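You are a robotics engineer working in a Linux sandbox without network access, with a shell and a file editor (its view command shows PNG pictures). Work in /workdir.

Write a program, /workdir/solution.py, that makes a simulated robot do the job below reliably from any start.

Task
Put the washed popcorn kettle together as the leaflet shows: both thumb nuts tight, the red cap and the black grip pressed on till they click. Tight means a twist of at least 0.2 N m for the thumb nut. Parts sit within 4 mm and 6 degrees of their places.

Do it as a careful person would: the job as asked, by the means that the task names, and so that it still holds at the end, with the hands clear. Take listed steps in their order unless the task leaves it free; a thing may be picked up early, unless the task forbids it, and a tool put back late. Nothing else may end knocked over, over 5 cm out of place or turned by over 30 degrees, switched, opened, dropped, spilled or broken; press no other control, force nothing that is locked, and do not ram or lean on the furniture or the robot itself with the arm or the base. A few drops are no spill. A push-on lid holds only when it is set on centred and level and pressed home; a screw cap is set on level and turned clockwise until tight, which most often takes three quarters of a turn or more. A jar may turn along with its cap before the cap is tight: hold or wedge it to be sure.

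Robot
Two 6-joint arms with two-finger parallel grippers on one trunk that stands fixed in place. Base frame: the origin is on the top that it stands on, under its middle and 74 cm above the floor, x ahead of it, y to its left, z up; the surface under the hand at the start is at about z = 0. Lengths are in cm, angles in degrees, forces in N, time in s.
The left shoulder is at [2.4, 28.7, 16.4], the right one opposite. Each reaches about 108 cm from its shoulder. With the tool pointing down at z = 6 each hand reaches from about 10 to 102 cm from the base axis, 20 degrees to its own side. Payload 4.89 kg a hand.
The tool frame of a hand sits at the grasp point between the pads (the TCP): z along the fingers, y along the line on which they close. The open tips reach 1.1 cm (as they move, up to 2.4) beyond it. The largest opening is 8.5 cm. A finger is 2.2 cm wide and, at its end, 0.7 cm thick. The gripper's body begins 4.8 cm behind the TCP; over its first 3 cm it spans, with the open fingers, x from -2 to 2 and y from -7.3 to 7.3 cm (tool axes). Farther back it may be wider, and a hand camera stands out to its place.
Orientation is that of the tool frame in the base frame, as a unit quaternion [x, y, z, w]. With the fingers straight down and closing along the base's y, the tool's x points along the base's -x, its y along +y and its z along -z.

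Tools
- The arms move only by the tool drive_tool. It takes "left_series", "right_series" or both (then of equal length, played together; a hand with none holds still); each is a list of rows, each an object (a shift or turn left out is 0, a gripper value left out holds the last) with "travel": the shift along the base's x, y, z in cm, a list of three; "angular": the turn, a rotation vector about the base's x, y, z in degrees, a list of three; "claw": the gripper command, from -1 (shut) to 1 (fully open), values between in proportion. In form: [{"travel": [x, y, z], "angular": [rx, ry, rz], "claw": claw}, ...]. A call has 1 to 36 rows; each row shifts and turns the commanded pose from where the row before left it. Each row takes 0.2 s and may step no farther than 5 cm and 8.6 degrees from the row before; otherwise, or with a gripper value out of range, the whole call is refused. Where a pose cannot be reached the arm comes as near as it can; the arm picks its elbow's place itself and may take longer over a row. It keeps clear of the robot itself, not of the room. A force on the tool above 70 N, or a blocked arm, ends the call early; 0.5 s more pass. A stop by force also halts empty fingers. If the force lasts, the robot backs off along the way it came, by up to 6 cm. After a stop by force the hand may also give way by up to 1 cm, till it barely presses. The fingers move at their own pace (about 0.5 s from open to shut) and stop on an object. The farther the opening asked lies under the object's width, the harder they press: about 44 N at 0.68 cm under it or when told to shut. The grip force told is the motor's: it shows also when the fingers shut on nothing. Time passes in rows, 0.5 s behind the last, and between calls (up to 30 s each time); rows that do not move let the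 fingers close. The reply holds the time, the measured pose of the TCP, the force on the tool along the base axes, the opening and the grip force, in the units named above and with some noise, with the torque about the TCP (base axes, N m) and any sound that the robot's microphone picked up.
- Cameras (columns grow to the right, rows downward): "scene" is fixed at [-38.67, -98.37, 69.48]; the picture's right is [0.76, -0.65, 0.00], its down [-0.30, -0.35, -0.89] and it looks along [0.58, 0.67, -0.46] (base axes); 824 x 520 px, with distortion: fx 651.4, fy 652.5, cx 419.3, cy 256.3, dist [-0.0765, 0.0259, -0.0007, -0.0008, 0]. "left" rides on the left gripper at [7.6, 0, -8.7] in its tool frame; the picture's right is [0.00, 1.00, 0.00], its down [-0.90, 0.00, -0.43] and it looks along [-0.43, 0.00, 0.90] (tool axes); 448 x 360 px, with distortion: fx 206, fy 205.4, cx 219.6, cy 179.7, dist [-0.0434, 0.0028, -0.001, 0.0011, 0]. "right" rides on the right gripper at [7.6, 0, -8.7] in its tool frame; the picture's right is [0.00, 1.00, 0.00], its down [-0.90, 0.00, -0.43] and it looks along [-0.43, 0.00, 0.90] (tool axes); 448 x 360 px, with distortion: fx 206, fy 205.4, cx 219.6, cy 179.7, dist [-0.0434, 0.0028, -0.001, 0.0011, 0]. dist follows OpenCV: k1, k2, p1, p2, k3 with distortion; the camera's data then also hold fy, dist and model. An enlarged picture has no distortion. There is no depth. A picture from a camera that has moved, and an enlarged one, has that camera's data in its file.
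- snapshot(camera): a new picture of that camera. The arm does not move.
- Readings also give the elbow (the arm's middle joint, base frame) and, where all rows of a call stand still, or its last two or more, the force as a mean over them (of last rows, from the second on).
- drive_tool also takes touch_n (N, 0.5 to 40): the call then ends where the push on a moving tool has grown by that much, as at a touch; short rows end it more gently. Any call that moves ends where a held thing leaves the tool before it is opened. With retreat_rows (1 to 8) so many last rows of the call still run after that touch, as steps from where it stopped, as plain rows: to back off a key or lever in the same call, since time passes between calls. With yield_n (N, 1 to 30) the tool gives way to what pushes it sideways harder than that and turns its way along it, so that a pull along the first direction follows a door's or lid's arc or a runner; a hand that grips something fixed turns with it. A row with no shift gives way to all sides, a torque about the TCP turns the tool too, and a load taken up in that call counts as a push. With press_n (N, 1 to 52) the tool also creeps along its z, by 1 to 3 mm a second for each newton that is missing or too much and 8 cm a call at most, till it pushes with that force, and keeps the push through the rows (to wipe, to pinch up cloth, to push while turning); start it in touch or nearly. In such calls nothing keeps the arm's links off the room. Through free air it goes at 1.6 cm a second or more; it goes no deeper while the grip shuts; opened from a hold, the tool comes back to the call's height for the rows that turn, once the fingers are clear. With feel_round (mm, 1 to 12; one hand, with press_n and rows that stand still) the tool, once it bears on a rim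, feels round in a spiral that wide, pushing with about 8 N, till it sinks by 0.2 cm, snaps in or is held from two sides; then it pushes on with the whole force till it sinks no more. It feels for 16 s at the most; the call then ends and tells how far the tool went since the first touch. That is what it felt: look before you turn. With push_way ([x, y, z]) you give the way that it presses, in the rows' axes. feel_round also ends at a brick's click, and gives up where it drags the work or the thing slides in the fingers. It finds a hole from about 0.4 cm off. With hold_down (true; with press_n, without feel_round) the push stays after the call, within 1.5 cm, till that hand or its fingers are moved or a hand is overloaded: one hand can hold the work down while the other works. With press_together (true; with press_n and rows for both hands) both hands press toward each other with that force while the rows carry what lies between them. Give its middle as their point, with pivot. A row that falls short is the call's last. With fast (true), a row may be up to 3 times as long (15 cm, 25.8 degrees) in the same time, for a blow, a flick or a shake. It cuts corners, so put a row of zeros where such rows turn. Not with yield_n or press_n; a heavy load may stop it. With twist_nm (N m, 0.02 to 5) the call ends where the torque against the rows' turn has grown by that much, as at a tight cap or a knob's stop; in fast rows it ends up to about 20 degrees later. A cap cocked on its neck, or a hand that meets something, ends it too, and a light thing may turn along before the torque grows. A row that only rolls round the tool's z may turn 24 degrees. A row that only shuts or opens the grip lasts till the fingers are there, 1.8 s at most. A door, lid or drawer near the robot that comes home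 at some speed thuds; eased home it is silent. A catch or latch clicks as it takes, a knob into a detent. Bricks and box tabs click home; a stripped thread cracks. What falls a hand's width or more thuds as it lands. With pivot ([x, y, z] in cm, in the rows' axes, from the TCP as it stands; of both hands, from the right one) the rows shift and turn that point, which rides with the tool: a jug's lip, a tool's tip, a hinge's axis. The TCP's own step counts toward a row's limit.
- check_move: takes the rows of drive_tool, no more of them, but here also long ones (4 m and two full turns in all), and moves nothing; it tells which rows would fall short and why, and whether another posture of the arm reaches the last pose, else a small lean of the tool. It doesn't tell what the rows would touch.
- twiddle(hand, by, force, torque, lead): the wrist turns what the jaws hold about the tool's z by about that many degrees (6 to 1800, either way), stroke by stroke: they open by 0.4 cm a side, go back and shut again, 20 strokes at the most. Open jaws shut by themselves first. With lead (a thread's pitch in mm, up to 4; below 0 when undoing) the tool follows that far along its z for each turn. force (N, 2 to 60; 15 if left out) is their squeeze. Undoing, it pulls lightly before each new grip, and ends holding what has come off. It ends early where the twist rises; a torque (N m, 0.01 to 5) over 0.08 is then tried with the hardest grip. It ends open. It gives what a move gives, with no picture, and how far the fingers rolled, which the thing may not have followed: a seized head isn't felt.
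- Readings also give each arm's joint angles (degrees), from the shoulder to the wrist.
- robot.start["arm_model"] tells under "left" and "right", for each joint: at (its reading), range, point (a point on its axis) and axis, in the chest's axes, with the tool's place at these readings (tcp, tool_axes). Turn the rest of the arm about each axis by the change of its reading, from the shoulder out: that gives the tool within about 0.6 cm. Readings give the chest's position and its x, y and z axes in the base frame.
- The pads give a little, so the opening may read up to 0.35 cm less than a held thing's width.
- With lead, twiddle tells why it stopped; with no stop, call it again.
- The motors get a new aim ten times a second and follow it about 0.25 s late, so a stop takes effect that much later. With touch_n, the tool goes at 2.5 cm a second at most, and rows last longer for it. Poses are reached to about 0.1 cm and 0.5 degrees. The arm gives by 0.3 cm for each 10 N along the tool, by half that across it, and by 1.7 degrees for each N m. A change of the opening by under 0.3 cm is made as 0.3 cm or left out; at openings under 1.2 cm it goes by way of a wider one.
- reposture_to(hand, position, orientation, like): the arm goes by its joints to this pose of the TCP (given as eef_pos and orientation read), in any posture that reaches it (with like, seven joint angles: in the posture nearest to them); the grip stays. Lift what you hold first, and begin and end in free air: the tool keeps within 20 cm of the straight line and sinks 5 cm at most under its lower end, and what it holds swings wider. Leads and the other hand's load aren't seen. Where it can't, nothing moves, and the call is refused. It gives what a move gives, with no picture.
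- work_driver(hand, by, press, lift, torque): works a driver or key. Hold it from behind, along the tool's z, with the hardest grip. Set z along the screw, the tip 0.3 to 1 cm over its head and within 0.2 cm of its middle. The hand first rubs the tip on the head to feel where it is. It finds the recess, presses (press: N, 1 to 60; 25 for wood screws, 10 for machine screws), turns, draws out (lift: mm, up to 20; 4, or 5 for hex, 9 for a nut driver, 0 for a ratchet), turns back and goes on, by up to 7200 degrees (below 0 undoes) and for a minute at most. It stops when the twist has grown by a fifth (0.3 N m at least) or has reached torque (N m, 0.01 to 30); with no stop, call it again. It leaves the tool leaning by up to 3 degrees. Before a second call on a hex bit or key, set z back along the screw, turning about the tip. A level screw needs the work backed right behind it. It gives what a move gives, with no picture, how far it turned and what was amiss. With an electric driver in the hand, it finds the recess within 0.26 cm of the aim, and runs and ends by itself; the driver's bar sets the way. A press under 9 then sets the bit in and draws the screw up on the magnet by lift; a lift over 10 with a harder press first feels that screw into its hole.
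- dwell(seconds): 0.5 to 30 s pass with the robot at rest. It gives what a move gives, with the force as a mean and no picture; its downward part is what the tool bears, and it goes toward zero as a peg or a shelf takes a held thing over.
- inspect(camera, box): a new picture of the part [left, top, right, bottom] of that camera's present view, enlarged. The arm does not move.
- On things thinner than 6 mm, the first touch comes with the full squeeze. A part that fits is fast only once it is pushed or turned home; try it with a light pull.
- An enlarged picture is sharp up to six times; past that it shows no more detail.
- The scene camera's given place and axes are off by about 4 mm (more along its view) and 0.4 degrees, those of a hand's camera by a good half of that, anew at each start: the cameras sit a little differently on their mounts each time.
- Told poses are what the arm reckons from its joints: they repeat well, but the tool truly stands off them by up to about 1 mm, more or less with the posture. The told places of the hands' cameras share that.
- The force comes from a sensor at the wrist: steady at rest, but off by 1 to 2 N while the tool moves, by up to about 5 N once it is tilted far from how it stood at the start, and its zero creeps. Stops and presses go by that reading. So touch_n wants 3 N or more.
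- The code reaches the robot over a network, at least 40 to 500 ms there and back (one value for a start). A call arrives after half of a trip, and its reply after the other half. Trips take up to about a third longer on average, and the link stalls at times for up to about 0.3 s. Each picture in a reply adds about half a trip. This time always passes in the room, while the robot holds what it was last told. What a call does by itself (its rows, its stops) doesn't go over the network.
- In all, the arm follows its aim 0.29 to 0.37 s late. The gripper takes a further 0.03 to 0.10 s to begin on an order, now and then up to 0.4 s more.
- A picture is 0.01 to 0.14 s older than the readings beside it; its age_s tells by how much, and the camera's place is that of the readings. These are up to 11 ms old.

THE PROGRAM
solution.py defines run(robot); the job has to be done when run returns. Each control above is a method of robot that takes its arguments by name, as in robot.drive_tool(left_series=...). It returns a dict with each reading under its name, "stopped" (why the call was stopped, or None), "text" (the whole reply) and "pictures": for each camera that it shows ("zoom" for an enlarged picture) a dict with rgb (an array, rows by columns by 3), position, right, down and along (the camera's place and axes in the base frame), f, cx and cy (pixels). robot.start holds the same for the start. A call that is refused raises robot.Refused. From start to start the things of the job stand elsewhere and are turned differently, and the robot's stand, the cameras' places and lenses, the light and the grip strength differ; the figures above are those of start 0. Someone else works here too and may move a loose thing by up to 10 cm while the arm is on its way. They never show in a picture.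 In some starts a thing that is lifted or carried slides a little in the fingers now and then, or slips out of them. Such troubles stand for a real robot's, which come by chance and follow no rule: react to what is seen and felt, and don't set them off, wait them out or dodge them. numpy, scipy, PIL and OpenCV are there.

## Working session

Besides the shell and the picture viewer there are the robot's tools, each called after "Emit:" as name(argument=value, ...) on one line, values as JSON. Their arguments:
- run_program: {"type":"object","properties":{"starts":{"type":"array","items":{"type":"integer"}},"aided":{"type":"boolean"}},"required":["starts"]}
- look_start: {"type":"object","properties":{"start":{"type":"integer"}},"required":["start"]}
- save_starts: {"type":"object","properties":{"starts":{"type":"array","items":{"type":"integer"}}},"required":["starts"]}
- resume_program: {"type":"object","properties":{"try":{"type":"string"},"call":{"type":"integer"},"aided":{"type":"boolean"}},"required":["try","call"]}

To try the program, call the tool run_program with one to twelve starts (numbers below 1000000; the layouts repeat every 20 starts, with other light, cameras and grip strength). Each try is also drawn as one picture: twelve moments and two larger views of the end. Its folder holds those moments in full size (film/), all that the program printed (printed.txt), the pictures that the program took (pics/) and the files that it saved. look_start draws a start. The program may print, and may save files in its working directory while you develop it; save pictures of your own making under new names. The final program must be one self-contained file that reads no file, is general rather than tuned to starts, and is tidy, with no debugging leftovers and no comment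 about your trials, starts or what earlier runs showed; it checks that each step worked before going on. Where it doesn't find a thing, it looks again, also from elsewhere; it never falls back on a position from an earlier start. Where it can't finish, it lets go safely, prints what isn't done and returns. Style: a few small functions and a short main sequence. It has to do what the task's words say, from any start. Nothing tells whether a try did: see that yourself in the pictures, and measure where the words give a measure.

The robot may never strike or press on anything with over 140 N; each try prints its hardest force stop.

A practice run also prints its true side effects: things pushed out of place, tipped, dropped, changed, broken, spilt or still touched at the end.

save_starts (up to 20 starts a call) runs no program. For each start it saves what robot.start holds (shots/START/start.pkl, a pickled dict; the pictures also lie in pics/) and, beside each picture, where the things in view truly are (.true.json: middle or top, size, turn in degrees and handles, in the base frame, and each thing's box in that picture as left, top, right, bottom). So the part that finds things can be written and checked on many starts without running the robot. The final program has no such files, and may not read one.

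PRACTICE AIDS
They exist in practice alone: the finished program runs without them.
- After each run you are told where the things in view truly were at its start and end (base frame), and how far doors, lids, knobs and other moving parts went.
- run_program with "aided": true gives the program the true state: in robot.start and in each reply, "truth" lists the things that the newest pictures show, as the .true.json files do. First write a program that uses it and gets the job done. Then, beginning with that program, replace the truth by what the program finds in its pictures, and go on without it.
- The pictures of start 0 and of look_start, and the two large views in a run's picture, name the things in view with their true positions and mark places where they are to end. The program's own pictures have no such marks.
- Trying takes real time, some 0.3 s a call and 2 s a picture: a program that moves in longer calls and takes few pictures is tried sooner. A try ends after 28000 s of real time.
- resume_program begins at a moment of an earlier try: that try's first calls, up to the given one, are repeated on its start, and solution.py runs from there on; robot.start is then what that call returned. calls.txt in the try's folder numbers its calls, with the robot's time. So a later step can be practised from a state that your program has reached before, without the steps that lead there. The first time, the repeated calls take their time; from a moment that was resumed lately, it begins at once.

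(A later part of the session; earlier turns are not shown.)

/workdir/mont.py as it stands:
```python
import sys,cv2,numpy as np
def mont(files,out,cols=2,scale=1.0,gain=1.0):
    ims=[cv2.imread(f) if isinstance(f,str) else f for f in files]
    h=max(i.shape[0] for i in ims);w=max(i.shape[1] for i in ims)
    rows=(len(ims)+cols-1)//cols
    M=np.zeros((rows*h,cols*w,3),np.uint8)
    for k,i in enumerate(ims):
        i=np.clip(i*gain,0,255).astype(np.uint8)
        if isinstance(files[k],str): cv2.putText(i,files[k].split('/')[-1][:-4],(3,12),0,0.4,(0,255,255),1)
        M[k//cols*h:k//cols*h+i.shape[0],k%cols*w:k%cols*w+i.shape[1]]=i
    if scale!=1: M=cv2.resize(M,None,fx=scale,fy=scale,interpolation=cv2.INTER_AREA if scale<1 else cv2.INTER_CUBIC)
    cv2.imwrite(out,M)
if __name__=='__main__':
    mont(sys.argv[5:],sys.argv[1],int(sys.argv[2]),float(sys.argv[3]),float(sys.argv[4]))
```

```bash
cd /workdir; cat src/f_arm.py src/g_looking.py
```

```text
# ---------------------------------------------------------------- free space

class Space:
    """The free space of an arm at some opening, with a load (points in the tool's frame) and its partner at some pose."""

    def __init__(self, arm, opening, partner_tool, ignore=(), load=()):
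        self.arm, room, partner = arm, arm.room, arm.partner
        things = [thing for thing in room.things if thing.pose is not None and thing is not arm.part and thing not in ignore]
        self.obstacles = cKDTree(np.vstack([STAND] + [apply(thing.pose, thing.kind.cloud) for thing in things]))
        self.partner = np.concatenate(partner.balls(partner.joints([partner_tool]), hand_balls(FULL_OPENING)), 1)
        self.hand = np.vstack([hand_balls(opening), *[(*point, 0.1, 3.5) for point in load]])

    def gaps(self, joints):
        """For each posture the free space round each ball of the arm, and how much of it each ball should have."""
        upper, fore, wrist, hand = self.arm.balls(joints, self.hand)
        balls = np.concatenate([upper[:, 6:], fore, wrist, hand], 1)
        x, y, z, radius = balls.transpose(2, 0, 1)
        nearest = self.obstacles.query(balls[..., :3], distance_upper_bound=10)[0]
        free = np.min([nearest, z + 0.4, self.arm.room.wall - y, np.maximum(TABLE[1][0] - x, z - 25)], 0) - radius
        free = np.minimum(free, gap_between(balls, self.partner) - 2)
        outer, own = wrist.shape[1] + len(self.hand), len(self.hand)
        free[:, -outer:] = np.minimum(free[:, -outer:], gap_between(balls[:, -outer:], upper) - 1.5)
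        free[:, -own:] = np.minimum(free[:, -own:], gap_between(hand, fore))
        return free, np.concatenate([np.full(free.shape[1] - own, 2.5), self.hand[:, 4]])


def strain(arm, stages, opening, ignore=()):
    """For each of a set of tool poses, given at several stages: a cost of crowding and awkwardness; inf if it won't do."""
    joints = np.array([arm.joints(tools) for tools in stages])
    space, cost = Space(arm, opening, arm.partner.park, ignore), np.full(joints.shape[1], np.inf)
    fine = np.isfinite(joints).all((0, 2))
    crowding = np.max([1 - np.divide(*space.gaps(stage[fine])).min(1) for stage in joints], 0).clip(0)
    off_middle = np.abs(joints[0, fine] - JOINT_RANGE.mean(0)) / np.ptp(JOINT_RANGE, axis=0) * 2
    cost[fine] = np.where(crowding < 0.85, crowding, np.inf) + 0.1 * (off_middle ** 4).sum(1) + 0.004 * np.abs(joints[0, fine, 0])
    return cost + lean(stages[0])


def lean(tools):
    return 0.4 * np.arccos(np.clip(-tools[:, 2, 2], -1, 1)) ** 2


def leg(a, b):
    """Postures on the straight line from a to b, close enough together to be checked."""
    return np.linspace(a, b, int(np.abs((b - a) / JOINT_STEP).max()) + 2)


def ways(arm, goal):
    """Ways to the goal as lists of tool poses, shortest first; only near their ends may they be as tight as those are."""
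    cloud = arm.part.kind.cloud if arm.part else ()
    space = Space(arm, arm.opening, arm.partner.tool, load=apply(arm.hold, cloud[::len(cloud) // 50 + 1]) if arm.part else ())
    ends = np.array([arm.aim, goal])
    stops = arm.joints([*ends, arm.park, *[lift(end, by) for end in ends for lift in (raised, backed) for by in (4, 8, 14, 22)]])
    if np.isnan(stops[:2]).any():
        return
    at_ends, need = space.gaps(stops[:2])

    def is_free(joints):
        tools = arm.tools(joints)
        away = norm(tools[:, None, :3, 3] - ends[:, :3, 3], axis=2, keepdims=True)
        allowed = np.minimum((at_ends - 0.2 + 0.1 * away).min(1), np.maximum(need, 2))
        return (space.gaps(joints)[0] >= allowed).all(1) & (tools[:, 2, 3] > ends[:, 2, 3].min() - 4)

    stops, random = stops[np.isfinite(stops).all(1)], np.random.default_rng(0)
    mixes = np.einsum("ijk,ijl->ik", random.choice(stops, (400, 2)), random.dirichlet((0.5, 0.5), 400)[..., None])
    stops = np.vstack([stops, np.clip(mixes + random.normal(0, 9 * JOINT_STEP, (400, 6)), *(JOINT_RANGE + [[5], [-5]]))])
    stops = np.vstack([stops[:2], stops[2:][is_free(stops[2:])]])
    lengths, checked = norm((stops[:, None] - stops) / JOINT_STEP, axis=2) + 5, set()
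    while len(checked) < 500:
        total, before = dijkstra(lengths, indices=1, return_predecessors=True)
        if np.isinf(total[0]):
            return
        legs = [(0, before[0])]
        while legs[-1][1] != 1:
            legs.append((legs[-1][1], before[legs[-1][1]]))
        for i, j in sorted(set(legs) - checked):
            checked.add((i, j))
            if not is_free(leg(stops[i], stops[j])).all():
                lengths[i, j] = lengths[j, i] = np.inf
                break
        else:
            yield [*arm.tools(np.vstack([leg(stops[i], stops[j])[::-2][::-1] for i, j in legs])[:-1]), goal]
            lengths[tuple(np.transpose(legs)[::-1])] += 100


# ---------------------------------------------------------------- an arm

PARKS = {"right": pointing((38, -62, 46)), "left": pointing((42, 36, 46), -20)}


class Arm:
    """One arm with its readings, its load and its camera."""

    def __init__(self, room, side):
        self.room, self.side, self.park = room, side, PARKS[side]
        self.mirror = np.diag([1, -1 if side == "left" else 1, 1, 1])
        self.bias = np.eye(4)       # correction of the arm's told poses
        self.mount = np.eye(4)      # correction of its camera's place in the hand
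        self.wood = None            # the table's chroma to this camera
        self.part = None            # the thing in the hand
        self.hold = None            # its pose in the tool's frame
        self.seen = None            # the same, as the camera alone would have it
        self.read(room.robot.start)
        self.aim, self.lens = self.tool, room.robot.start["pictures"][side]
        self.lens_mount = inv(self.tool) @ told_pose(self.lens)

    @property
    def partner(self):
        return next(arm for arm in self.room.arms if arm is not self)

    @property
    def parked(self):
        return norm(step_between(self.tool, self.park)[0]) < 2

    def joints(self, tools):
        return joints_for(self.mirror @ np.array(tools) @ self.mirror)

    def tools(self, joints):
        return self.mirror @ linkage(joints)[0] @ self.mirror

    def balls(self, joints, hand):
        """Upper arm, forearm, wrist and hand as balls in the base frame."""
        tools, links = linkage(joints)
        tools = self.mirror @ tools @ self.mirror
        places = hand[:, :3] @ tools[:, :3, :3].transpose(0, 2, 1) + tools[:, None, :3, 3]
        return [link @ self.mirror for link in links] + [np.insert(places, 3, hand[:, 3], axis=2)]

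    def read(self, reply):
        place, turn = reply[f"{self.side}_eef_pos"], Rotation.from_quat(reply[f"{self.side}_orientation"])
        self.tool, self.opening = self.bias @ pose(place, turn.as_rotvec(degrees=True)), reply[f"{self.side}_width"]
        self.room.heard += reply.get("heard") or ""
        return reply["stopped"]

    def series(self, steps):
        return {f"{self.side}_series": [{"travel": list(map(float, shift)), "angular": list(map(float, turn))} for shift, turn in steps]}

    def drive(self, steps, **options):
        """Play rows, each a shift and a turn; tells why they were stopped, if they were."""
        return self.read(self.room.robot.drive_tool(**self.series(steps), **options))

    def move(self, *stops, pace=4.5, **options):
        """Go in straight lines through these tool poses, at so many cm a row; tells whether it got there."""
        steps = []
        for a, b in zip((self.aim,) + stops, stops):
            shift, turn = step_between(a, b)
            count = int(np.ceil(max(norm(shift) / pace, norm(turn) / 8.4, 0.01)))
            steps += [(shift / count, turn / count)] * count
        stopped = any(self.drive(steps[first:first + 36], **options) for first in range(0, len(steps), 36))
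        arrived = not stopped and norm(step_between(self.tool, stops[-1])[0]) < 1.5
        self.aim = stops[-1] if arrived else self.tool
        return arrived

    def settle(self, goal):
        """Go to a near pose and take out what the arm is still off by."""
        self.move(goal, goal, pace=1.5)
        for _ in range(3):
            shift, turn = step_between(self.tool, goal)
            if norm(shift) > 1 or (norm(shift) < 0.05 and norm(turn) < 0.6):
                break
            self.drive([(shift, turn * (0.6 < norm(turn) < 5)), STILL])

    def travel(self, goal, *then):
        """Go to the goal clear of everything, and only if the arm could go on from there through the further poses."""
        if goal is not self.park and not self.partner.parked:
            self.partner.travel(self.partner.park)
        for way in islice(ways(self, goal), 4):
            stops = [self.aim, *way[:-1:len(way) // 30 + 1], goal, *then]
            if "every row is in reach" in self.room.robot.check_move(**self.series(map(step_between, stops, stops[1:])))["text"]:
                if not self.move(*way):
                    raise Trouble(f"the {self.side} arm was stopped on its way")
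                return
        raise NoWay(f"the {self.side} arm has no free way")

    def jaws(self, opening):
        claw = float(np.clip(2 * opening / FULL_OPENING - 1, -1, 1))
        self.read(self.room.robot.drive_tool(**{f"{self.side}_series": [{"claw": claw}]}))

    def in_view(self, points):
        """Where the camera has these points (pixels, without distortion) and how far off."""
        seen = apply(inv(self.tool @ self.lens_mount @ self.mount), points)
        return self.lens["f"] * seen[:, :2] / np.maximum(seen[:, 2:], 1) + (self.lens["cx"], self.lens["cy"]), seen[:, 2]

    def picture(self, around=None):
        """A picture from the hand's camera: the whole view, or enlarged round these points."""
        if around is None:
            data = self.room.robot.snapshot(camera=self.side)["pictures"][self.side]
        else:
            uv, size = self.in_view(around)[0], np.array(self.lens["rgb"].shape[1::-1])
            half = size / 2 * np.clip(1.1 * (np.ptp(uv, axis=0) / size).max(), 1 / 6, 1)
            middle = np.clip((uv.min(0) + uv.max(0)) / 2, half, size - half)
            box = [int(round(edge)) for edge in (*(middle - half), *(middle + half))]
            data = self.room.robot.inspect(camera=self.side, box=box)["pictures"]["zoom"]
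        if self.wood is None:
            self.wood = wood_in(data["rgb"])
        picture = Picture(data, self.bias @ told_pose(data) @ self.mount, self.wood)
        for corners in finger_blocks(self.opening):
            picture.hide(apply(self.tool, corners))
        return picture


class Room:
    """The robot and what it knows of its table."""

    def __init__(self, robot):
        self.robot, self.things, self.heard = robot, [], ""
        self.wall = 57.0            # as near as it can be to the left arm, till it is seen
        self.arms = [Arm(self, side) for side in ("right", "left")]

    def expect(self, *kinds):
        self.things += [Thing(kind) for kind in kinds]
        return self.things[-len(kinds):]


# ---------------------------------------------------------------- going to things and looking at them

HOVER = 7.0                         # how far a hand stays back to look before it goes in
OVERVIEWS = [("right", pointing((42, -16, 36), 0, 25)), ("right", pointing((56, -42, 40), 0, 25)),
             ("right", pointing((38, -28, 24), 0, 50)), ("left", pointing((42, 16, 36), 0, 25)),
             ("left", pointing((44, 36, 38), 0, 25)), ("left", pointing((38, 28, 24), 0, 50)),
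             ("left", pointing((56, 14, 36), 0, 25)), ("left", pointing((30, 0, 26), 0, 45)),
             ("right", pointing((36, -8, 26), 25, 50)), ("right", pointing((40, -48, 28), 0, 35)),
             ("right", pointing((30, -66, 28), -30, 50)), ("right", pointing((50, -20, 32), 90, 25))]


def choices(room, tools, opening, ignore=(), extra=0, usable=lambda arm, tool: True):
    """Arms with one of these tool poses that they are free to go into and out of; best first, and no two alike."""
    stages = [tools, backed(tools, HOVER / 2), backed(tools, HOVER), raised(tools, 3)]
    costs = np.array([strain(arm, stages, opening, ignore) + extra + 0.1 * arm.parked for arm in room.arms])
    given = []
    for side, index in zip(*np.unravel_index(np.argsort(costs, None)[:np.isfinite(costs).sum()], costs.shape)):
        arm, tool = room.arms[side], tools[index]
        if all(other is not arm or norm(step_between(tool, that)[1]) > 40 for other, that in given) and usable(arm, tool):
            given.append((arm, tool))
            yield arm, tool


def visits(options, opening):
    """Go to hover before each of these choices that there is a way to."""
    for arm, tool in islice(options, 6):
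        with suppress(NoWay):
            if abs(arm.opening - opening) > 0.3:
                arm.jaws(opening)
            arm.travel(backed(tool, HOVER), tool)
            yield arm, tool


def approach(options, opening):
    for visit in visits(options, opening):
        return visit
    raise Trouble("no hand gets to it")


def margin_round(kind, frame, margin):
    return np.vstack([apply(frame, kind.cloud) + shift for shift in margin * np.vstack([np.eye(3), -np.eye(3)])])


def look_closely(arm, thing):
    """Correct a resting thing's pose from an enlarged picture; tells whether it was there."""
    frame, found = refine(thing.kind, arm.picture(margin_round(thing.kind, thing.pose, 1)), thing.pose, 0.8)
    if found > 0.55:
        thing.pose = frame
    return found > 0.55


def sight(room, thing):
    """Look closely at a thing: from where a hand is if that will do, else from further sides."""
    middle = middle_of(thing.kind, thing.pose)
    for arm in room.arms:
        (uv,), (depth,) = arm.in_view([middle])
        if 8 < depth < 28 and (np.abs(uv - (220, 130)) < (150, 100)).all() and look_closely(arm, thing):
            return True
    top = apply(thing.pose, thing.kind.cloud)[:, 2].max()
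    tools = np.array([pointing((*middle[:2], top + 4), yaw, 10) for yaw in range(0, 360, 30)])
    return any(look_closely(arm, thing) for arm, _ in islice(visits(choices(room, tools, 6), 6), 3))


def unclaimed(room, picture):
    """The picture without the things that are known already."""
    for thing in room.things:
        if thing.pose is not None:
            picture.hide(margin_round(thing.kind, thing.pose, 0.2))
    return picture


def spot(arm, picture, thing):
    """Seek a thing in a wide picture, and make sure of it and of how it lies in an enlarged one."""
    kind = thing.kind
    for guess in islice(guesses(kind, unclaimed(arm.room, picture)), 2):
        frames = [guess @ centred(kind, rest) for rest in kind.rests]
        enlarged = unclaimed(arm.room, arm.picture(margin_round(kind, frames[0], 2)))
        frame, found = max((refine(kind, enlarged, frame, 1.2) for frame in frames), key=lambda result: result[1])
        if found > 0.7:
            thing.pose = thing.home = frame
            return


def find(room, things, views=OVERVIEWS):
    """Look over the table from one view after another till all these things are found."""
    for side, tool in views:
        with suppress(NoWay):
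            arm = next(arm for arm in room.arms if arm.side == side)
            arm.jaws(FULL_OPENING)
            arm.travel(tool)
            picture = arm.picture()
            for thing in things:
                if thing.pose is None:
                    spot(arm, picture, thing)
        if all(thing.pose is not None for thing in things):
            return
    raise Trouble("not found: " + ", ".join(thing.kind.name for thing in things if thing.pose is None))


def calibrate(arm, shell):
    """Correct a hand's camera from views all round the empty shell; gives the shell's pose as this arm has it."""
    spots = [drum(6.6, 2, 2)] + [block((-1.5,) * 3, (1.5,) * 3, 9) + at for at in ((*STUDS[0], 11.5), (*STUDS[1], 11.5), (*PEG, 8))]
    pictures = []
    for yaw in (0, 90, -90, 180):
        with suppress(NoWay):
            arm.travel(pointing((*shell.pose[:2, 3], 17), yaw))
            pictures += [arm.picture(apply(shell.pose, points)) for points in spots]
    if len(pictures) < 3 * len(spots):
        raise Trouble(f"the {arm.side} arm can't go round the shell")
    before = pictures[0].pose
    frame, found = fit(shell_outline, pictures, shell.pose, (0.5, 0.5, 0.05, 0, 0, 1), (0.25, 0.12, 0.06, 0.03, 0.015),
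                       camera_play=(0.3, 0.3, 0.3, 0.4, 0.4, 0.4, 0.5))
    if found < 0.6:
        raise Trouble("the shell is not where it was seen")
    arm.mount = arm.mount @ inv(before) @ pictures[0].pose
    return frame


def survey(room, shell, bar):
    """Find the wall and all things, and bring both hands' cameras to agree on the shell."""
    right, left = room.arms
    for arm in room.arms:
        arm.move(raised(arm.aim, max(42 - arm.aim[2, 3], 0)))
    for arm in room.arms:
        arm.travel(arm.park)
    room.wall = table_edge(left.picture()) + 4.5
    find(room, room.things)
    room.things.append(Thing(REST, flat(*bar.pose[:2, 3], 0, yaw_of(bar.pose))))
    by_left = calibrate(left, shell)
    shell.pose = calibrate(right, shell)
    left.bias = shell.pose @ inv(by_left)
    left.tool, left.aim = left.bias @ left.tool, left.bias @ left.aim
```

```bash
cd /workdir; cat src/h_hands.py src/i_steps.py; cat exp/log.py exp/survey_only.py offline.py
```

```text
# ---------------------------------------------------------------- taking, carrying and setting down

FREE = (0.3, 0.3, 0.3, 3, 3, 3)     # the play of a held thing's pose
HOPS = sorted((np.array([0.12 * (i + j / 2), 0.104 * j, 0]) for i in range(-2, 3) for j in range(-2, 3)), key=norm)[:19]


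@dataclass
class Seat:
    """Where a thing is to rest, with the heights above that at which it meets something that it must slip over or into."""
    place: np.ndarray
    entries: tuple = ()
    guide: np.ndarray = None        # the pose of what it meets first, if that may stand off the place
    rest: np.ndarray = None         # how it is to lie there, if not upright

    @property
    def rise(self):
        return max(self.entries, default=1) + 4

    def places(self, kind):
        places = np.array([self.place @ flat(yaw=yaw) for yaw in np.arange(0, 360, kind.period or 15)])
        return places if self.rest is None else places @ self.rest


def on_table(thing):
    return thing.pose[2, 3] < 2


def holds(arm, kind):
    return max(kind.width - 0.5, kind.width / 2) < arm.opening < kind.width + 0.35


def open_for(kind):
    return min(kind.width + 2.2, FULL_OPENING)


def placings(arm, thing, hold, seat):
    """The poses at its seat that an arm, so holding a thing, is free to give it; best first."""
    places = seat.places(thing.kind)
    tools = places @ inv(hold)
    cost = strain(arm, [tools, raised(tools, seat.rise), backed(tools, HOVER)], thing.kind.width + 1, [thing])
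    return places[np.argsort(cost)[:np.isfinite(cost).sum()]]


def grasp_options(room, thing, seat):
    """Arms and tool poses that take a thing where it lies and can bring it to the seat."""
    kind = thing.kind
    return list(islice(choices(room, thing.pose @ kind.grasps, open_for(kind), [thing], lean(seat.places(kind)[0] @ kind.grasps),
                               lambda arm, tool: len(placings(arm, thing, inv(tool) @ thing.pose, seat))), 5))


def close_on(arm, thing, tool):
    """Go in, shut the fingers on a thing and see how it lies in them; tells whether they have it."""
    if not arm.move(tool, touch_n=8):
        return False
    arm.settle(tool)
    arm.jaws(0)
    outline, pictures = thing.kind.outline, [arm.picture(margin_round(thing.kind, thing.pose, 0.4))]
    frame, found = fit(outline, pictures, thing.pose, (0.2, 0.2, 0, 0, 0, 3))
    if found > 0.4 and holds(arm, thing.kind):
        arm.part, arm.hold, arm.seen = thing, inv(arm.tool) @ frame, inv(arm.tool) @ fit(outline, pictures, frame, FREE)[0]
    return arm.part is thing


def take(thing, options):
    """Pick a thing up by the first of these options that there is a way to."""
    arm, planned = approach(options, open_for(thing.kind))
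    if not look_closely(arm, thing):
        thing.pose = None
        raise Trouble("it is not where it was seen")
    tool = min(thing.pose @ thing.kind.grasps, key=lambda other: norm(step_between(planned, other)))
    arm.move(backed(tool, HOVER))
    if not close_on(arm, thing, tool):
        arm.jaws(open_for(thing.kind))
        arm.move(backed(arm.aim, HOVER), pace=1.5)
        raise Trouble("the fingers did not get it")
    if not arm.move(raised(arm.aim, 3 if on_table(thing) else 17 - thing.pose[2, 3]), pace=1.5):
        raise Trouble("it could not be lifted")
    return arm


def has_slid(arm):
    """Look whether the held thing has moved in the fingers, and if so note how it lies in them now."""
    kind, before = arm.part.kind, arm.tool @ arm.seen
    picture = arm.picture(margin_round(kind, before, 0.4))
    now, found = fit(kind.outline, [picture], before, FREE)
    if found < 0.6:
        picture = arm.picture(margin_round(kind, before, 3))
        starts = [arm.tool @ pose((0, 0, 1.5), (0, angle, 0)) @ flat(z=-1.5) @ arm.seen for angle in range(-20, 21, 4)]
        now, found = fit(kind.outline, [picture], slide(kind.outline, picture, starts, 3, 0.12, arm.tool[:3, ::2].T), FREE)
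    if found < 0.6 or not holds(arm, kind):
        raise Trouble("it has slid too far in the fingers")
    moved = norm(picture.project(apply(now, kind.cloud)) - picture.project(apply(before, kind.cloud)), axis=1)
    if np.median(moved) < 0.06 * picture.pixels_per_cm(middle_of(kind, now)):
        return False
    arm.hold, arm.seen = inv(arm.tool) @ now @ inv(arm.seen) @ arm.hold, inv(arm.tool) @ now
    return True


def sink(arm, height):
    """Go straight down to a height, pushing lightly for as long as that helps; tells how far above it the tool stays."""
    for touch in (4, 6, 6, 6, 6):
        before = arm.tool[2, 3]
        if arm.move(raised(arm.aim, height - arm.aim[2, 3]), pace=0.25, touch_n=touch) or before - arm.tool[2, 3] < 0.03:
            break
    return arm.tool[2, 3] - height


def thread(arm, tool, entry):
    """Get past an entry above this tool pose, hopping sideways where it is held up; gives the hop that did it."""
    held_up = not arm.move(raised(tool, entry + 0.5), touch_n=5)
    for hop in HOPS:
        if not holds(arm, arm.part.kind):
            break
        if held_up:
            arm.move(raised(arm.aim, 0.5))
        arm.settle(raised(shifted(tool, hop), arm.aim[2, 3] - tool[2, 3]))
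        held_up = sink(arm, tool[2, 3] + max(entry - 0.7, 0.25)) > 0.12
        if not held_up:
            return hop
    return None


def lower(arm, place, seat):
    """Lower the held thing through its entries till it bears on its seat; tells whether it got there."""
    tool = place @ inv(arm.hold)
    aside = np.zeros(3) if seat.guide is None else (seat.guide - place)[:3, 3] * (1, 1, 0)
    for entry in seat.entries:
        hop = thread(arm, shifted(tool, aside), entry)
        if hop is None:
            return False
        tool, aside = shifted(tool, hop), np.zeros(3)
    return 0.2 < sink(arm, tool[2, 3] - 0.6) < 1.2 and holds(arm, arm.part.kind)


def release(arm, place):
    thing, arm.part = arm.part, None
    thing.pose = place
    if on_table(thing):
        thing.home = place
    arm.jaws(thing.kind.width + 1)
    arm.move(backed(arm.aim, HOVER), pace=1.5)


def hover(arm, seat):
    """Bring the held thing over its seat; gives the pose that it is to have there."""
    for place in placings(arm, arm.part, arm.hold, seat)[:4]:
        with suppress(NoWay):
            arm.travel(raised(place, seat.rise) @ inv(arm.hold), place @ inv(arm.hold))
            return place
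    raise Trouble("there is no way to its seat")


def set_down(arm, seat):
    """Put the held thing on its seat and let go."""
    for _ in range(5):
        place = hover(arm, seat)
        level = arm.aim[2, 3]
        if not has_slid(arm):
            if lower(arm, place, seat):
                return release(arm, place if seat.rest is not None else seat.place)
            arm.move(raised(arm.aim, level - arm.aim[2, 3]), pace=1.5)
    raise Trouble("it does not go onto its seat")


def put_back(arm):
    """Set what a hand still holds down where it came from; if it has dropped out, it counts as lost."""
    thing = arm.part
    for _ in range(2):
        with suppress(Trouble):
            if holds(arm, thing.kind):
                arm.travel(raised(thing.home, 5) @ inv(arm.hold))
                sink(arm, arm.aim[2, 3] - 6.5)
                return release(arm, thing.home)
    if holds(arm, thing.kind):
        raise Trouble(f"the {thing.kind.name} can't be put back")
    arm.part = thing.pose = None


def open_spot(room, thing):
    """A seat on the open table from which a thing is easier to take, or nearer to standing upright."""
    kind, spots = thing.kind, grid(((42, -60), (51, 33)), 2).reshape(-1, 3)
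    others = np.vstack([apply(other.pose, other.kind.cloud) for other in room.things if other is not thing])
    merit = np.minimum(cKDTree(others[:, :2]).query(spots[:, :2])[0], 14) - 0.05 * norm(spots - thing.pose[:3, 3], axis=1)
    return Seat(flat(*spots[merit.argmax()]), rest=centred(kind, kind.rests[int(thing.pose[2, 2] < -0.5)]))


# ---------------------------------------------------------------- the steps

def mark_on(room, thing, kind=None, at=(0, 0)):
    """The pose on the table's level of a thing, or of a feature of it, from a close look."""
    mark = Thing(kind or thing.kind, thing.pose @ flat(*at))
    if not sight(room, mark):
        raise Trouble(f"the {mark.kind.name} is not to be seen")
    return flat(*mark.pose[:2, 3], 0, yaw_of(mark.pose))


def between(left, right):
    """The level pose midway between two marks, with its y toward the first."""
    across = left[:2, 3] - right[:2, 3]
    return flat(*(left + right)[:2, 3] / 2, 0, np.degrees(np.arctan2(-across[0], across[1])))


def confirm(room, thing):
    """See that a thing sits where it was set."""
    place = thing.pose
    if not sight(room, thing):
        thing.pose = None
        raise Trouble("it is not on its seat")
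    if apart(thing.pose, place) > 0.35 or (thing.kind.period > 90 and abs(yaw_of(inv(place) @ thing.pose)) > 4):
        raise Trouble("it sits askew")


def recover(room, thing):
    """Empty the hands, and find the thing again if it is lost, looking first where it lay."""
    for arm in room.arms:
        if arm.part:
            put_back(arm)
    if thing.pose is None:
        find(room, [thing], sorted(OVERVIEWS[:6], key=lambda view: apart(view[1], thing.home)) + OVERVIEWS[6:])


def fit_on(room, thing, find_seat):
    """Bring a thing to its seat, by way of the open table if it lies badly, and try again after a trouble."""
    room.heard = ""
    for attempt in range(9):
        try:
            seat = find_seat() if on_table(thing) else Seat(thing.home)
            options = grasp_options(room, thing, seat)
            if not options:
                seat = open_spot(room, thing)
                options = grasp_options(room, thing, seat)
            first = attempt // 2 % max(len(options), 1)
            set_down(take(thing, options[first:] + options[:first]), seat)
            if not on_table(thing):
                return confirm(room, thing)
        except Trouble as trouble:
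            print(f"{thing.kind.name}: {trouble}")
            recover(room, thing)
    raise Trouble(f"the {thing.kind.name} could not be fitted")


def screw_down(room, nut):
    """Turn a nut that sits on its stud's thread till the twist has risen; tells whether it is down and tight."""
    tools = nut.pose @ grasps(NUT.width, 0.4, tilts=(0,))
    arm, tool = approach(choices(room, tools, open_for(NUT), [nut]), open_for(NUT))
    stop = ""
    if arm.move(tool, touch_n=8):
        arm.settle(tool)
        stops = (arm.read(room.robot.twiddle(hand=arm.side, by=1800, force=15, torque=0.3, lead=1)) for _ in range(5))
        stop = next(filter(None, stops), "")
        nut.pose = raised(nut.pose, max(arm.tool[2, 3] - tool[2, 3], NUT_HOME - nut.pose[2, 3]))
    arm.aim = arm.tool
    arm.jaws(open_for(NUT))
    arm.move(backed(arm.aim, HOVER), pace=1.5)
    return "torque asked for" in stop and nut.pose[2, 3] < NUT_HOME + 0.25


def press_home(room, thing):
    """Press on a thing's top with shut fingertips, harder and harder; tells whether it has clicked."""
    top = apply(thing.pose, thing.kind.cloud)[:, 2].max() + fingertip(0)
    tools = np.array([pointing((*thing.pose[:2, 3], top), yaw) for yaw in range(0, 360, 30)])
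    arm, tool = approach(choices(room, tools, 0, [thing]), 0)
    arm.settle(raised(tool, 1.5))
    if sink(arm, top - 1) > 0.2:
        for force in (12, 20, 28, 36, 44, 52):
            if "snap" not in room.heard:
                arm.drive([STILL] * 8, press_n=force)
    arm.aim = arm.tool
    arm.move(raised(arm.aim, HOVER), pace=0.7)
    return "snap" in room.heard


def fasten(room, thing, action):
    if not any(action(room, thing) for _ in range(3)):
        raise Trouble(f"the {thing.kind.name} could not be fastened")


def steps_for(room):
    """The shell, the crossbar, and the leaflet's steps: each a part, how to find its seat, and how to fasten it."""
    shell, _, pot, bar, *lids, stirrer, grip, gear = room.expect(SHELL, LEAFLET, POT, BAR, LID, LID, STIRRER, GRIP, GEAR)
    nuts, (cap, bush), spacers = room.expect(NUT, NUT), room.expect(CAP, BUSH), room.expect(SPACER, SPACER)

    def stud(at):
        return mark_on(room, shell, STUD, at)

    def shaft():
        return mark_on(room, stirrer, SHAFT)

    def lid_seat(yaw):
        return Seat(between(*[mark_on(room, nut) for nut in nuts]) @ flat(z=9.7, yaw=yaw), (0.9,))

    return shell, bar, [
        (pot, lambda: Seat(raised(mark_on(room, shell), 2.2), (6.8, 4.8)), None),
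        (stirrer, lambda: Seat(raised(mark_on(room, pot), 2.5), (7.9, 2.3)), None),
        *[(spacer, lambda at=at: Seat(raised(stud(at), 9.0), (3.3,)), None) for spacer, at in zip(spacers, STUDS)],
        (bar, lambda: Seat(raised(between(*map(stud, STUDS)), 10.6), (4.5, 1.72), guide=shaft()), None),
        *[(nut, lambda at=at: Seat(raised(stud(at), NUT_HOME + 0.58), (0.64,)), screw_down) for nut, at in zip(nuts, STUDS)],
        *[(lid, lambda yaw=yaw: lid_seat(yaw), None) for lid, yaw in zip(lids, (0, 180))],
        (bush, lambda: Seat(raised(shaft(), 11.1), (4.0,)), None),
        (gear, lambda: Seat(raised(shaft(), 12.5), (2.6,)), None),
        (grip, lambda: Seat(raised(mark_on(room, shell, HANDLE_PEG, PEG), 6.7), (2.3,)), press_home),
        (cap, lambda: Seat(raised(shaft(), 14.25), (0.85,)), press_home)]


def stand_clear(room):
    """Set down what is still held, and take both hands away."""
    for arm in sorted(room.arms, key=lambda arm: arm.parked):
        with suppress(Trouble, room.robot.Refused):
            if arm.part:
                put_back(arm)
            arm.travel(arm.park)


def run(robot):
    room = Room(robot)
    shell, bar, steps = steps_for(room)
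    try:
        survey(room, shell, bar)
        while steps:
            thing, find_seat, action = steps[0]
            fit_on(room, thing, find_seat)
            if action:
                fasten(room, thing, action)
            steps.pop(0)
        print("The kettle is put together.")
    except (Trouble, robot.Refused) as trouble:
        print(f"Stopped: {trouble}. Not done: {', '.join(step[0].kind.name for step in steps)}.")
    stand_clear(room)
import pickle,time,traceback
np.set_printoptions(suppress=True,linewidth=200,precision=2)
def six(T): return np.concatenate([T[:3,3],Rotation.from_matrix(T[:3,:3]).as_rotvec(degrees=True)]).round(2)
TN={SHELL:'kettle shell',LEAFLET:'kettle leaflet',POT:'inner pot',STIRRER:'stirrer',SPACER:'spacer',BAR:'crossbar',NUT:'thumb nut',LID:'half lid',BUSH:'shaft bush',GEAR:'drive gear',GRIP:'handle grip',CAP:'shaft cap'}
class Spy:
    def __init__(s,robot): s.r=robot; s.start=robot.start; s.Refused=robot.Refused; s.n=0; s.t=0; s.truth=[]; s.last={}
    def __getattr__(s,name):
        def call(**k):
            s.n+=1; r=getattr(s.r,name)(**k); s.t=r.get('t',s.t)
            if r.get('truth'): s.truth=r['truth']
            if name=='check_move':
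                if 'every row' not in r['text']: say('  check_move:',r['text'][:200])
                return r
            if 'right_force' in r: s.last=r
            if r.get('heard'): say('  HEARD',r['heard'])
            if r['stopped'] and 'as much as was asked' not in r['stopped']: say('  STOPPED',name,r['stopped'][:220])
            if name=='twiddle': say('  twiddle',r.get('fingers rolled'),r.get('strokes'),r[k['hand']+'_eef_pos'],r[k['hand']+'_force'])
            if 'press_n' in k: a='left' if 'left_series' in k else 'right'; say('  press',k['press_n'],r[a+'_eef_pos'],r[a+'_force'],r[a+'_wrist_torque'])
            return r
        return call
SPY=None; RECS=[]; T0=time.time()
def say(*a): print('%3d %4.0f'%(SPY.n,SPY.t),*a)
def true_of(kind,frame):
    c=middle_of(kind,frame); T=[u for u in SPY.truth if u['name']==TN.get(kind)]
    if not T: return ''
    u=min(T,key=lambda u:norm(u['centre']-c)); return 'true-c %s yaw %s tilt %s'%((u['centre']-c).round(1),u['yaw'],u['tilt'])
def wrap_(name,after,before=None,cls=None):
    f=getattr(cls,name) if cls else globals()[name]
    def g(*a,**k):
        m=before(*a,**k) if before else None
        try: r=f(*a,**k)
        except Trouble as e: say('  !',name,type(e).__name__,e); raise
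        if after: after(r,m,*a,**k)
        return r
    setattr(cls,name,g) if cls else globals().__setitem__(name,g)
def _pic(r,m,arm,around=None): r.n,r.tool,r.opening,r.wood,r.side=SPY.n,arm.tool,arm.opening,arm.wood,arm.side
wrap_('picture',_pic,cls=Arm)
def rec(tag,kind,p,frame,res,**k): RECS.append(dict(tag=tag,kind=kind.name,n=p.n,cam=p.pose,tool=p.tool,opening=p.opening,wood=p.wood,start=frame,frame=res[0],found=res[1],truth=SPY.truth,**k))
def _refine(r,m,kind,p,frame,reach):
    rec('refine',kind,p,frame,r,reach=reach); d=step_between(frame,r[0])
    say('   see',p.side[0],kind.name,'%.2f'%r[1],'at',six(r[0])[:3],'yaw %.1f'%yaw_of(r[0]),'d',d[0][:2],'%.1f'%d[1][2],true_of(kind,r[0]) if r[1]>.5 else '')
wrap_('refine',_refine)
KIND={k.outline:k for k in list(TN)}
def _fit(r,m,outline,pics,frame,play,*a,**k):
    if 'camera_play' in k: say('  calib %.2f'%r[1],six(r[0]))
    elif not a:
        rec('free' if play is FREE else 'shut',KIND[outline],pics[0],frame,r); say('   free' if play is FREE else '   shut','%.2f'%r[1],'w',pics[0].opening,six(inv(frame)@r[0]))
wrap_('fit',_fit)
wrap_('calibrate',lambda r,m,arm,shell: say('  mount',arm.side,six(arm.mount),'%.4f'%np.linalg.det(arm.mount)))
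wrap_('table_edge',lambda r,m,p: say('edge',r))
wrap_('travel',lambda r,m,arm,goal,*a: say('  travel',arm.side[0],goal[:3,3].round(),'lean %d'%(180-tilt_of(goal)),'%.0fs'%(SPY.t-m)) if SPY.t-m>9 else 0,lambda *a:SPY.t,cls=Arm)
wrap_('fit_on',None,lambda room,thing,f: say('=====',thing.kind.name,thing.pose[:2,3].round(1),'real %.0f'%(time.time()-T0)))
wrap_('take',lambda r,m,thing,o: say('  took',r.side,'lean %d/%d'%(180-tilt_of(r.tool),180-tilt_of(inv(r.hold))),'hold',six(r.hold)[:3],'w',r.opening))
wrap_('has_slid',lambda r,m,arm: say('  SLID' if r else '  firm',six(inv(m)@arm.hold) if r else '','w',arm.opening),lambda arm:arm.hold)
wrap_('sink',lambda r,m,arm,h: say('    sink %.2f'%r,arm.tool[:3,3],'F',SPY.last[arm.side+'_force'],'calls',SPY.n-m),lambda *a:SPY.n)
wrap_('thread',lambda r,m,arm,tool,e: say('  thread',e,'hop',r))
wrap_('lower',lambda r,m,arm,place,seat: say('  lower',r,'part-seat',(arm.tool@arm.hold-place)[:3,3]))
for n in ('screw_down','press_home','sight'): wrap_(n,lambda r,m,room,thing,n=n: say(' ',n,thing.kind.name,r) if n!='sight' or not r else 0)
for n in ('put_back','open_spot','find'): wrap_(n,None,lambda *a,n=n: say('  >>',n))
_run=run
def run(robot):
    global SPY
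    SPY=Spy(robot)
    try: _run(SPY)
    except Exception: traceback.print_exc()
    pickle.dump(RECS,open('recs.pkl','wb')); say('END real %.0f cpu %.0f'%(time.time()-T0,time.process_time()))
def _run(robot):
    room=Room(robot); shell,bar,steps=steps_for(room)
    try: survey(room,shell,bar)
    except Trouble as t: print('TROUBLE',t)
    print('wall',room.wall,'bias',six(room.arms[1].bias))
    for t in room.things: print(t.kind.name,None if t.pose is None else six(t.pose))
def calibrate(arm,shell): return shell.pose
"dev: the sources without a robot"
import glob,pickle,sys,json,time
exec(compile(''.join(open(f).read() for f in sorted(glob.glob('/workdir/src/*_*.py'))),'solution_src','exec'))
np.set_printoptions(suppress=True,linewidth=200,precision=2)
def six(T): return np.concatenate([T[:3,3],Rotation.from_matrix(T[:3,:3]).as_rotvec(degrees=True)]).round(2)
NAMES={'kettle shell':SHELL,'kettle leaflet':LEAFLET,'wooden rest':REST,'inner pot':POT,'stirrer':STIRRER,'spacer':SPACER,'crossbar':BAR,'thumb nut':NUT,'half lid':LID,'shaft bush':BUSH,'drive gear':GEAR,'handle grip':GRIP,'shaft cap':CAP}
def frame_of(n,c,yaw):
    x,y,z=c; f=flat(x,y,0,yaw)
    if n=='kettle shell': return flat(x+2.8,y)
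    if n in('kettle leaflet','wooden rest'): return f@flat(yaw=90)
    if n=='crossbar': return f@flat(0,0,1.4,90)
    if n=='half lid': return f@flat(0,4.9,0,-90)
    if n=='handle grip': return f@pose((3.5,0,1.08),(0,-86.4,0))
    return f
LAY=json.load(open('/workdir/layouts.json'))
```

```bash
cd /workdir; ls runs; ls runs/023_start60 runs/023_start60/pics | head -80; cat runs/023_start61/printed.txt | head -120; cat devs.py
```

```text
002_start0
003_start0
004_start0
005_start0
006_start0
007_start20
007_start21
007_start22
007_start23
007_start24
007_start25
007_start26
007_start27
007_start28
007_start29
008_start30
008_start31
008_start32
008_start33
008_start34
008_start35
008_start36
008_start37
008_start38
008_start39
009_start0
010_start0
011_start0
012_start40
012_start45
013_start40
013_start42
013_start45
014_start42
014_start45
015_start49
016_start56
017_start56
018_start56
019_start56
020_start56
021_start56
022_start42
022_start49
022_start56
023_start60
023_start61
023_start62
runs/023_start60:
calls.txt
film
film.png
pics
printed.txt
recs.pkl
solution.py

runs/023_start60/pics:
000_left.json
000_left.png
000_right.json
000_right.png
000_scene.json
000_scene.png
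008_left.json
008_left.png
014_right.json
014_right.png
015_zoom.json
015_zoom.png
016_zoom.json
016_zoom.png
017_zoom.json
017_zoom.png
018_zoom.json
018_zoom.png
019_zoom.json
019_zoom.png
020_zoom.json
020_zoom.png
022_zoom.json
022_zoom.png
023_zoom.json
023_zoom.png
024_zoom.json
024_zoom.png
025_zoom.json
025_zoom.png
026_zoom.json
026_zoom.png
027_zoom.json
027_zoom.png
029_zoom.json
029_zoom.png
030_zoom.json
030_zoom.png
031_zoom.json
031_zoom.png
032_zoom.json
032_zoom.png
037_right.json
037_right.png
038_zoom.json
038_zoom.png
039_zoom.json
039_zoom.png
040_zoom.json
040_zoom.png
046_right.json
046_right.png
047_zoom.json
047_zoom.png
048_zoom.json
048_zoom.png
049_zoom.json
049_zoom.png
050_zoom.json
050_zoom.png
058_left.json
058_left.png
059_zoom.json
059_zoom.png
060_zoom.json
060_zoom.png
062_zoom.json
062_zoom.png
067_left.json
067_left.png
  7    7 edge 68.5
  7    7   >> find
 12   15    see r shell 0.97 at [35.21 -6.89  0.  ] yaw -0.2 d [-0.07 -0.04] -0.2 true-c [-0.3 -0.1  0. ] yaw -90.0 tilt 0
 13   15    see r leaflet 0.07 at [-6.05 46.05  0.  ] yaw 84.1 d [-0.05  0.97] -5.9 
 14   15    see r leaflet 0.49 at [ 54.38 -35.35   0.  ] yaw -21.2 d [ 0.41 -0.16] -1.2 
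 15   15    see r crossbar 1.00 at [ 46.4  -32.29   1.4 ] yaw 158.7 d [ 0.07 -0.06] -1.7 true-c [-0.2 -0.   0.1] yaw -111.0 tilt 0
 16   15    see r half lid 0.93 at [-0.1  15.43  0.  ] yaw 21.9 d [0.12 0.13] -1.1 true-c [ 1.1  0.8 -0.3] yaw 112.0 tilt 0
 17   15    see r half lid 0.92 at [25.14 19.23  0.  ] yaw -138.9 d [-0.09  0.02] -2.4 true-c [-1.8 -1.9 -0.3] yaw -49.0 tilt 0
 18   15    see r stirrer 0.79 at [ 29.11 -30.     0.  ] yaw 24.9 d [0.02 0.03] 2.0 true-c [-0.1  0.   0.1] yaw -65.0 tilt 0
 19   15    see r black grip 0.21 at [ 3.86 36.25  1.08] yaw -1.6 d [0.13 0.56] 3.6 
 19   15    see r black grip 0.26 at [-4.81 36.28  1.08] yaw -178.9 d [-1.59 -0.03] 6.3 
 20   15    see r black grip 0.22 at [-1.4  -5.06  1.08] yaw -155.2 d [-0.91 -1.01] -6.2 
 20   15    see r black grip 0.13 at [6.39 0.04 1.08] yaw 39.9 d [0.89 0.49] 9.0 
 21   15    see r drive gear 0.04 at [-2.   35.55  0.  ] yaw 11.9 d [-1.  -1.2] -15.7 
 22   15    see r thumb nut 0.97 at [ 45.79 -54.62   0.  ] yaw 0.0 d [0.05 0.12] 0.0 true-c [-0.1  0.   0.1] yaw -97.0 tilt 0
 22   15    see r thumb nut 0.67 at [ 45.53 -53.42   1.3 ] yaw 102.6 d [-0.97  1.33] 102.6 true-c [ 0.  -0.5 -0.5] yaw -97.0 tilt 0
 22   15    see r thumb nut 0.98 at [ 45.88 -55.12   1.5 ] yaw 180.0 d [ 0.13 -0.38] -0.0 true-c [-0.2  0.5  0. ] yaw -97.0 tilt 0
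 23   15    see r thumb nut 0.27 at [ 38.77 -46.89   0.  ] yaw 0.0 d [0.27 0.11] 0.0 
 23   15    see r thumb nut 0.40 at [ 38.31 -45.61   1.3 ] yaw 87.8 d [-0.94  1.38] 87.8 
 23   15    see r thumb nut 0.42 at [ 38.57 -46.94   1.5 ] yaw -180.0 d [0.07 0.05] 0.0 
 24   15    see r thumb nut 0.98 at [  4.44 -30.19   0.  ] yaw -0.0 d [0.19 0.06] -0.0 true-c [-0.  -0.1  0.1] yaw 173.0 tilt 0
 24   15    see r thumb nut 0.67 at [  5.52 -29.73   1.3 ] yaw 23.1 d [0.52 0.51] 23.1 true-c [-0.4 -0.3 -0.5] yaw 173.0 tilt 0
 24   15    see r thumb nut 0.95 at [  3.99 -30.37   1.5 ] yaw 180.0 d [-0.26 -0.13] -0.0 true-c [0.4 0.1 0. ] yaw 173.0 tilt 0
 25   15    see r red cap 0.94 at [ 20.25 -44.75   0.  ] yaw -0.0 d [0.   0.24] -0.0 true-c [-0.1  0.1  0.1] yaw -143.0 tilt 0
 25   15    see r red cap 0.74 at [ 19.94 -45.24   1.  ] yaw -122.2 d [-1.16 -0.25] -122.2 true-c [-0.2 -0.2 -0.1] yaw -143.0 tilt 0
 25   15    see r red cap 0.68 at [ 20.33 -44.63   1.7 ] yaw -180.0 d [0.07 0.36] 0.0 true-c [-0.1 -0.1  0. ] yaw -143.0 tilt 0
 26   15    see r shaft bush 1.00 at [ 38.68 -47.05   0.  ] yaw 0.0 d [0.18 0.2 ] 0.0 true-c [-0.2  0.   0. ] yaw -174.0 tilt 0
 26   15    see r shaft bush 0.60 at [ 38.24 -46.76   0.9 ] yaw -170.9 d [-0.96  0.49] -170.9 true-c [-0.4 -0.4 -0.2] yaw -174.0 tilt 0
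 27   15    see r spacer 0.97 at [ 14.55 -22.15   0.  ] yaw 0.0 d [0.05 0.1 ] 0.0 true-c [-0.  -0.1  0. ] yaw 140.0 tilt 0
 27   15    see r spacer 0.51 at [ 14.36 -21.31   0.9 ] yaw 90.6 d [-0.94  0.94] 90.6 true-c [ 0.1 -0.2 -0.1] yaw 140.0 tilt 0
 28   15    see r spacer 0.98 at [ 10.93 -18.09   0.  ] yaw 0.0 d [0.18 0.16] 0.0 true-c [-0.  -0.1  0. ] yaw 79.0 tilt 0
 28   15    see r spacer 0.35 at [ 11.   -18.96   0.9 ] yaw -72.6 d [-0.55 -0.71] -72.6 
 33   31    see r leaflet 0.51 at [ 31.19 -76.66   0.  ] yaw -90.0 d [-0.61  0.72] -0.0 true-c [32.7 39.2  0.1] yaw -90.0 tilt 0
 34   31    see r leaflet 0.77 at [ 63.96 -33.99   0.  ] yaw -0.4 d [-0.02 -0.69] -0.4 true-c [ 3.4 -0.   0.1] yaw -90.0 tilt 0
 35   31    see r black grip 0.19 at [ 10.83 -35.2    1.08] yaw 108.6 d [0.81 1.38] -6.5 
 35   31    see r black grip 0.17 at [ 14.38 -41.71   1.08] yaw -51.5 d [1.39 1.2 ] 13.4 
 36   31    see r black grip 0.19 at [ 10.71 -48.56   1.08] yaw -109.2 d [ 0.97 -1.29] 11.1 
 36   31    see r black grip 0.16 at [ 14.39 -41.74   1.08] yaw 52.5 d [ 1.13 -0.51] -7.2 
 37   31    see r drive gear 0.13 at [  9.74 -38.08   0.  ] yaw 76.9 d [-0.76  0.92] 8.1 
 42   39    see r black grip 0.26 at [ -6.53 -19.4    1.08] yaw 101.0 d [0.45 0.44] -14.1 
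 42   39    see r black grip 0.19 at [ -3.73 -24.64   1.08] yaw -54.2 d [0.28 1.52] 10.8 
 43   39    see r black grip 0.26 at [-10.52  13.26   1.08] yaw 170.8 d [-1.03  1.65] -11.4 
 43   39    see r black grip 0.31 at [-3.29 13.22  1.08] yaw 9.4 d [-0.78  1.33] 7.2 
 44   39    see r drive gear 0.09 at [-4.77 12.77  0.  ] yaw -30.5 d [1.23 1.27] -30.5 
 45   39    see r drive gear 0.16 at [ -5.12 -23.58   0.  ] yaw 59.3 d [ 0.88 -0.08] 4.2 
 52   52    see l black grip 0.85 at [24.26 33.08  1.08] yaw -110.6 d [-0.01 -0.15] 0.0 true-c [ 0.   0.3 -0. ] yaw -111.0 tilt 87
 52   52    see l black grip 0.47 at [26.77 39.49  1.08] yaw 72.2 d [ 0.04 -0.28] 2.9 
 53   52    see l drive gear 0.96 at [40.34 42.76  0.  ] yaw -11.0 d [0.09 0.01] -11.0 true-c [-0.   0.2  0. ] yaw 79.0 tilt 0
 66   67    see l inner pot 1.00 at [54.5  16.94  0.  ] yaw 0.1 d [0.02 0.14] 0.1 true-c [0.  0.2 0. ] yaw -172.0 tilt 0
wall 73.0 bias [ 0.  0.  0.  0.  0. -0.]
shell [35.21 -6.89  0.    0.    0.   -0.24]
leaflet [ 63.96 -33.99   0.     0.     0.    -0.37]
inner pot [54.5  16.94  0.    0.    0.    0.07]
crossbar [ 46.4  -32.29   1.4    0.     0.   158.68]
half lid [-0.1  15.43  0.    0.    0.   21.86]
half lid [  25.14   19.23    0.     -0.     -0.   -138.92]
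stirrer [ 29.11 -30.     0.     0.     0.    24.87]
black grip [ 24.26  33.08   1.08 -81.03 -56.07 -86.29]
drive gear [ 40.34  42.76   0.     0.     0.   -11.03]
thumb nut [  45.88  -55.12    1.5    -0.01 -180.     -0.  ]
thumb nut [  4.44 -30.19   0.     0.     0.    -0.  ]
red cap [ 20.25 -44.75   0.     0.     0.    -0.  ]
shaft bush [ 38.68 -47.05   0.     0.     0.     0.  ]
spacer [ 14.55 -22.15   0.     0.     0.     0.  ]
spacer [ 10.93 -18.09   0.     0.     0.     0.  ]
wooden rest [ 46.4  -32.29   0.     0.     0.   158.68]
 66   67 END real 81 cpu 11
"dev: survey data"
exec(open('/workdir/offline.py').read())
from mont import mont
def surveys():
    for f in sorted(glob.glob('/workdir/runs/00[78]_start*/survey.pkl'),key=lambda f:f.split('start')[1]):
        n=int(f.split('start')[1].split('/')[0]); D=pickle.load(open(f,'rb')); pics=[]
        for d in D[1:]:
            side,p=list(d['pictures'].items())[0]; T=told_pose(p)
            tool=T@inv(LM); pic=Picture(p,np.eye(4),[apply(tool,b) for b in finger_blocks(8.52)]); pic.truth=d['truth']; pic.tool=tool; pic.side=side; pics.append(pic)
        yield n,pics
LM=np.array([[0,-.9026,-.4305,7.6],[1,0,0,0],[0,-.4305,.9026,-8.7],[0,0,0,1]])
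COL=[(128,128,128),(255,0,0),(0,200,255),(0,140,140),(0,0,255),(255,0,255),(0,0,0),(0,180,0),(200,200,0),(120,60,200),(60,120,200)]
def scatter(P,fx,fy,xr,yr,size=700):
    im=np.full((size,size,3),255,np.uint8); m=lambda x,y:(int((x-xr[0])/(xr[1]-xr[0])*size),int(size-(y-yr[0])/(yr[1]-yr[0])*size))
    for v in np.arange(-5,5,.25):
        cv2.line(im,m(v,yr[0]),m(v,yr[1]),(225,)*3); cv2.line(im,m(xr[0],v),m(xr[1],v),(225,)*3); cv2.putText(im,'%g'%v,(m(v,0)[0],size-3),0,.35,(0,0,0)); cv2.putText(im,'%g'%v,(0,m(0,v)[1]),0,.35,(0,0,0))
    for i,(k,v) in enumerate(P.items()):
        cv2.putText(im,k,(40,15+14*i),0,.45,COL[i%11])
        for c in v: cv2.circle(im,m(fx(c),fy(c)),1 if k=='all' else 2,COL[i%11],-1)
    return im
```

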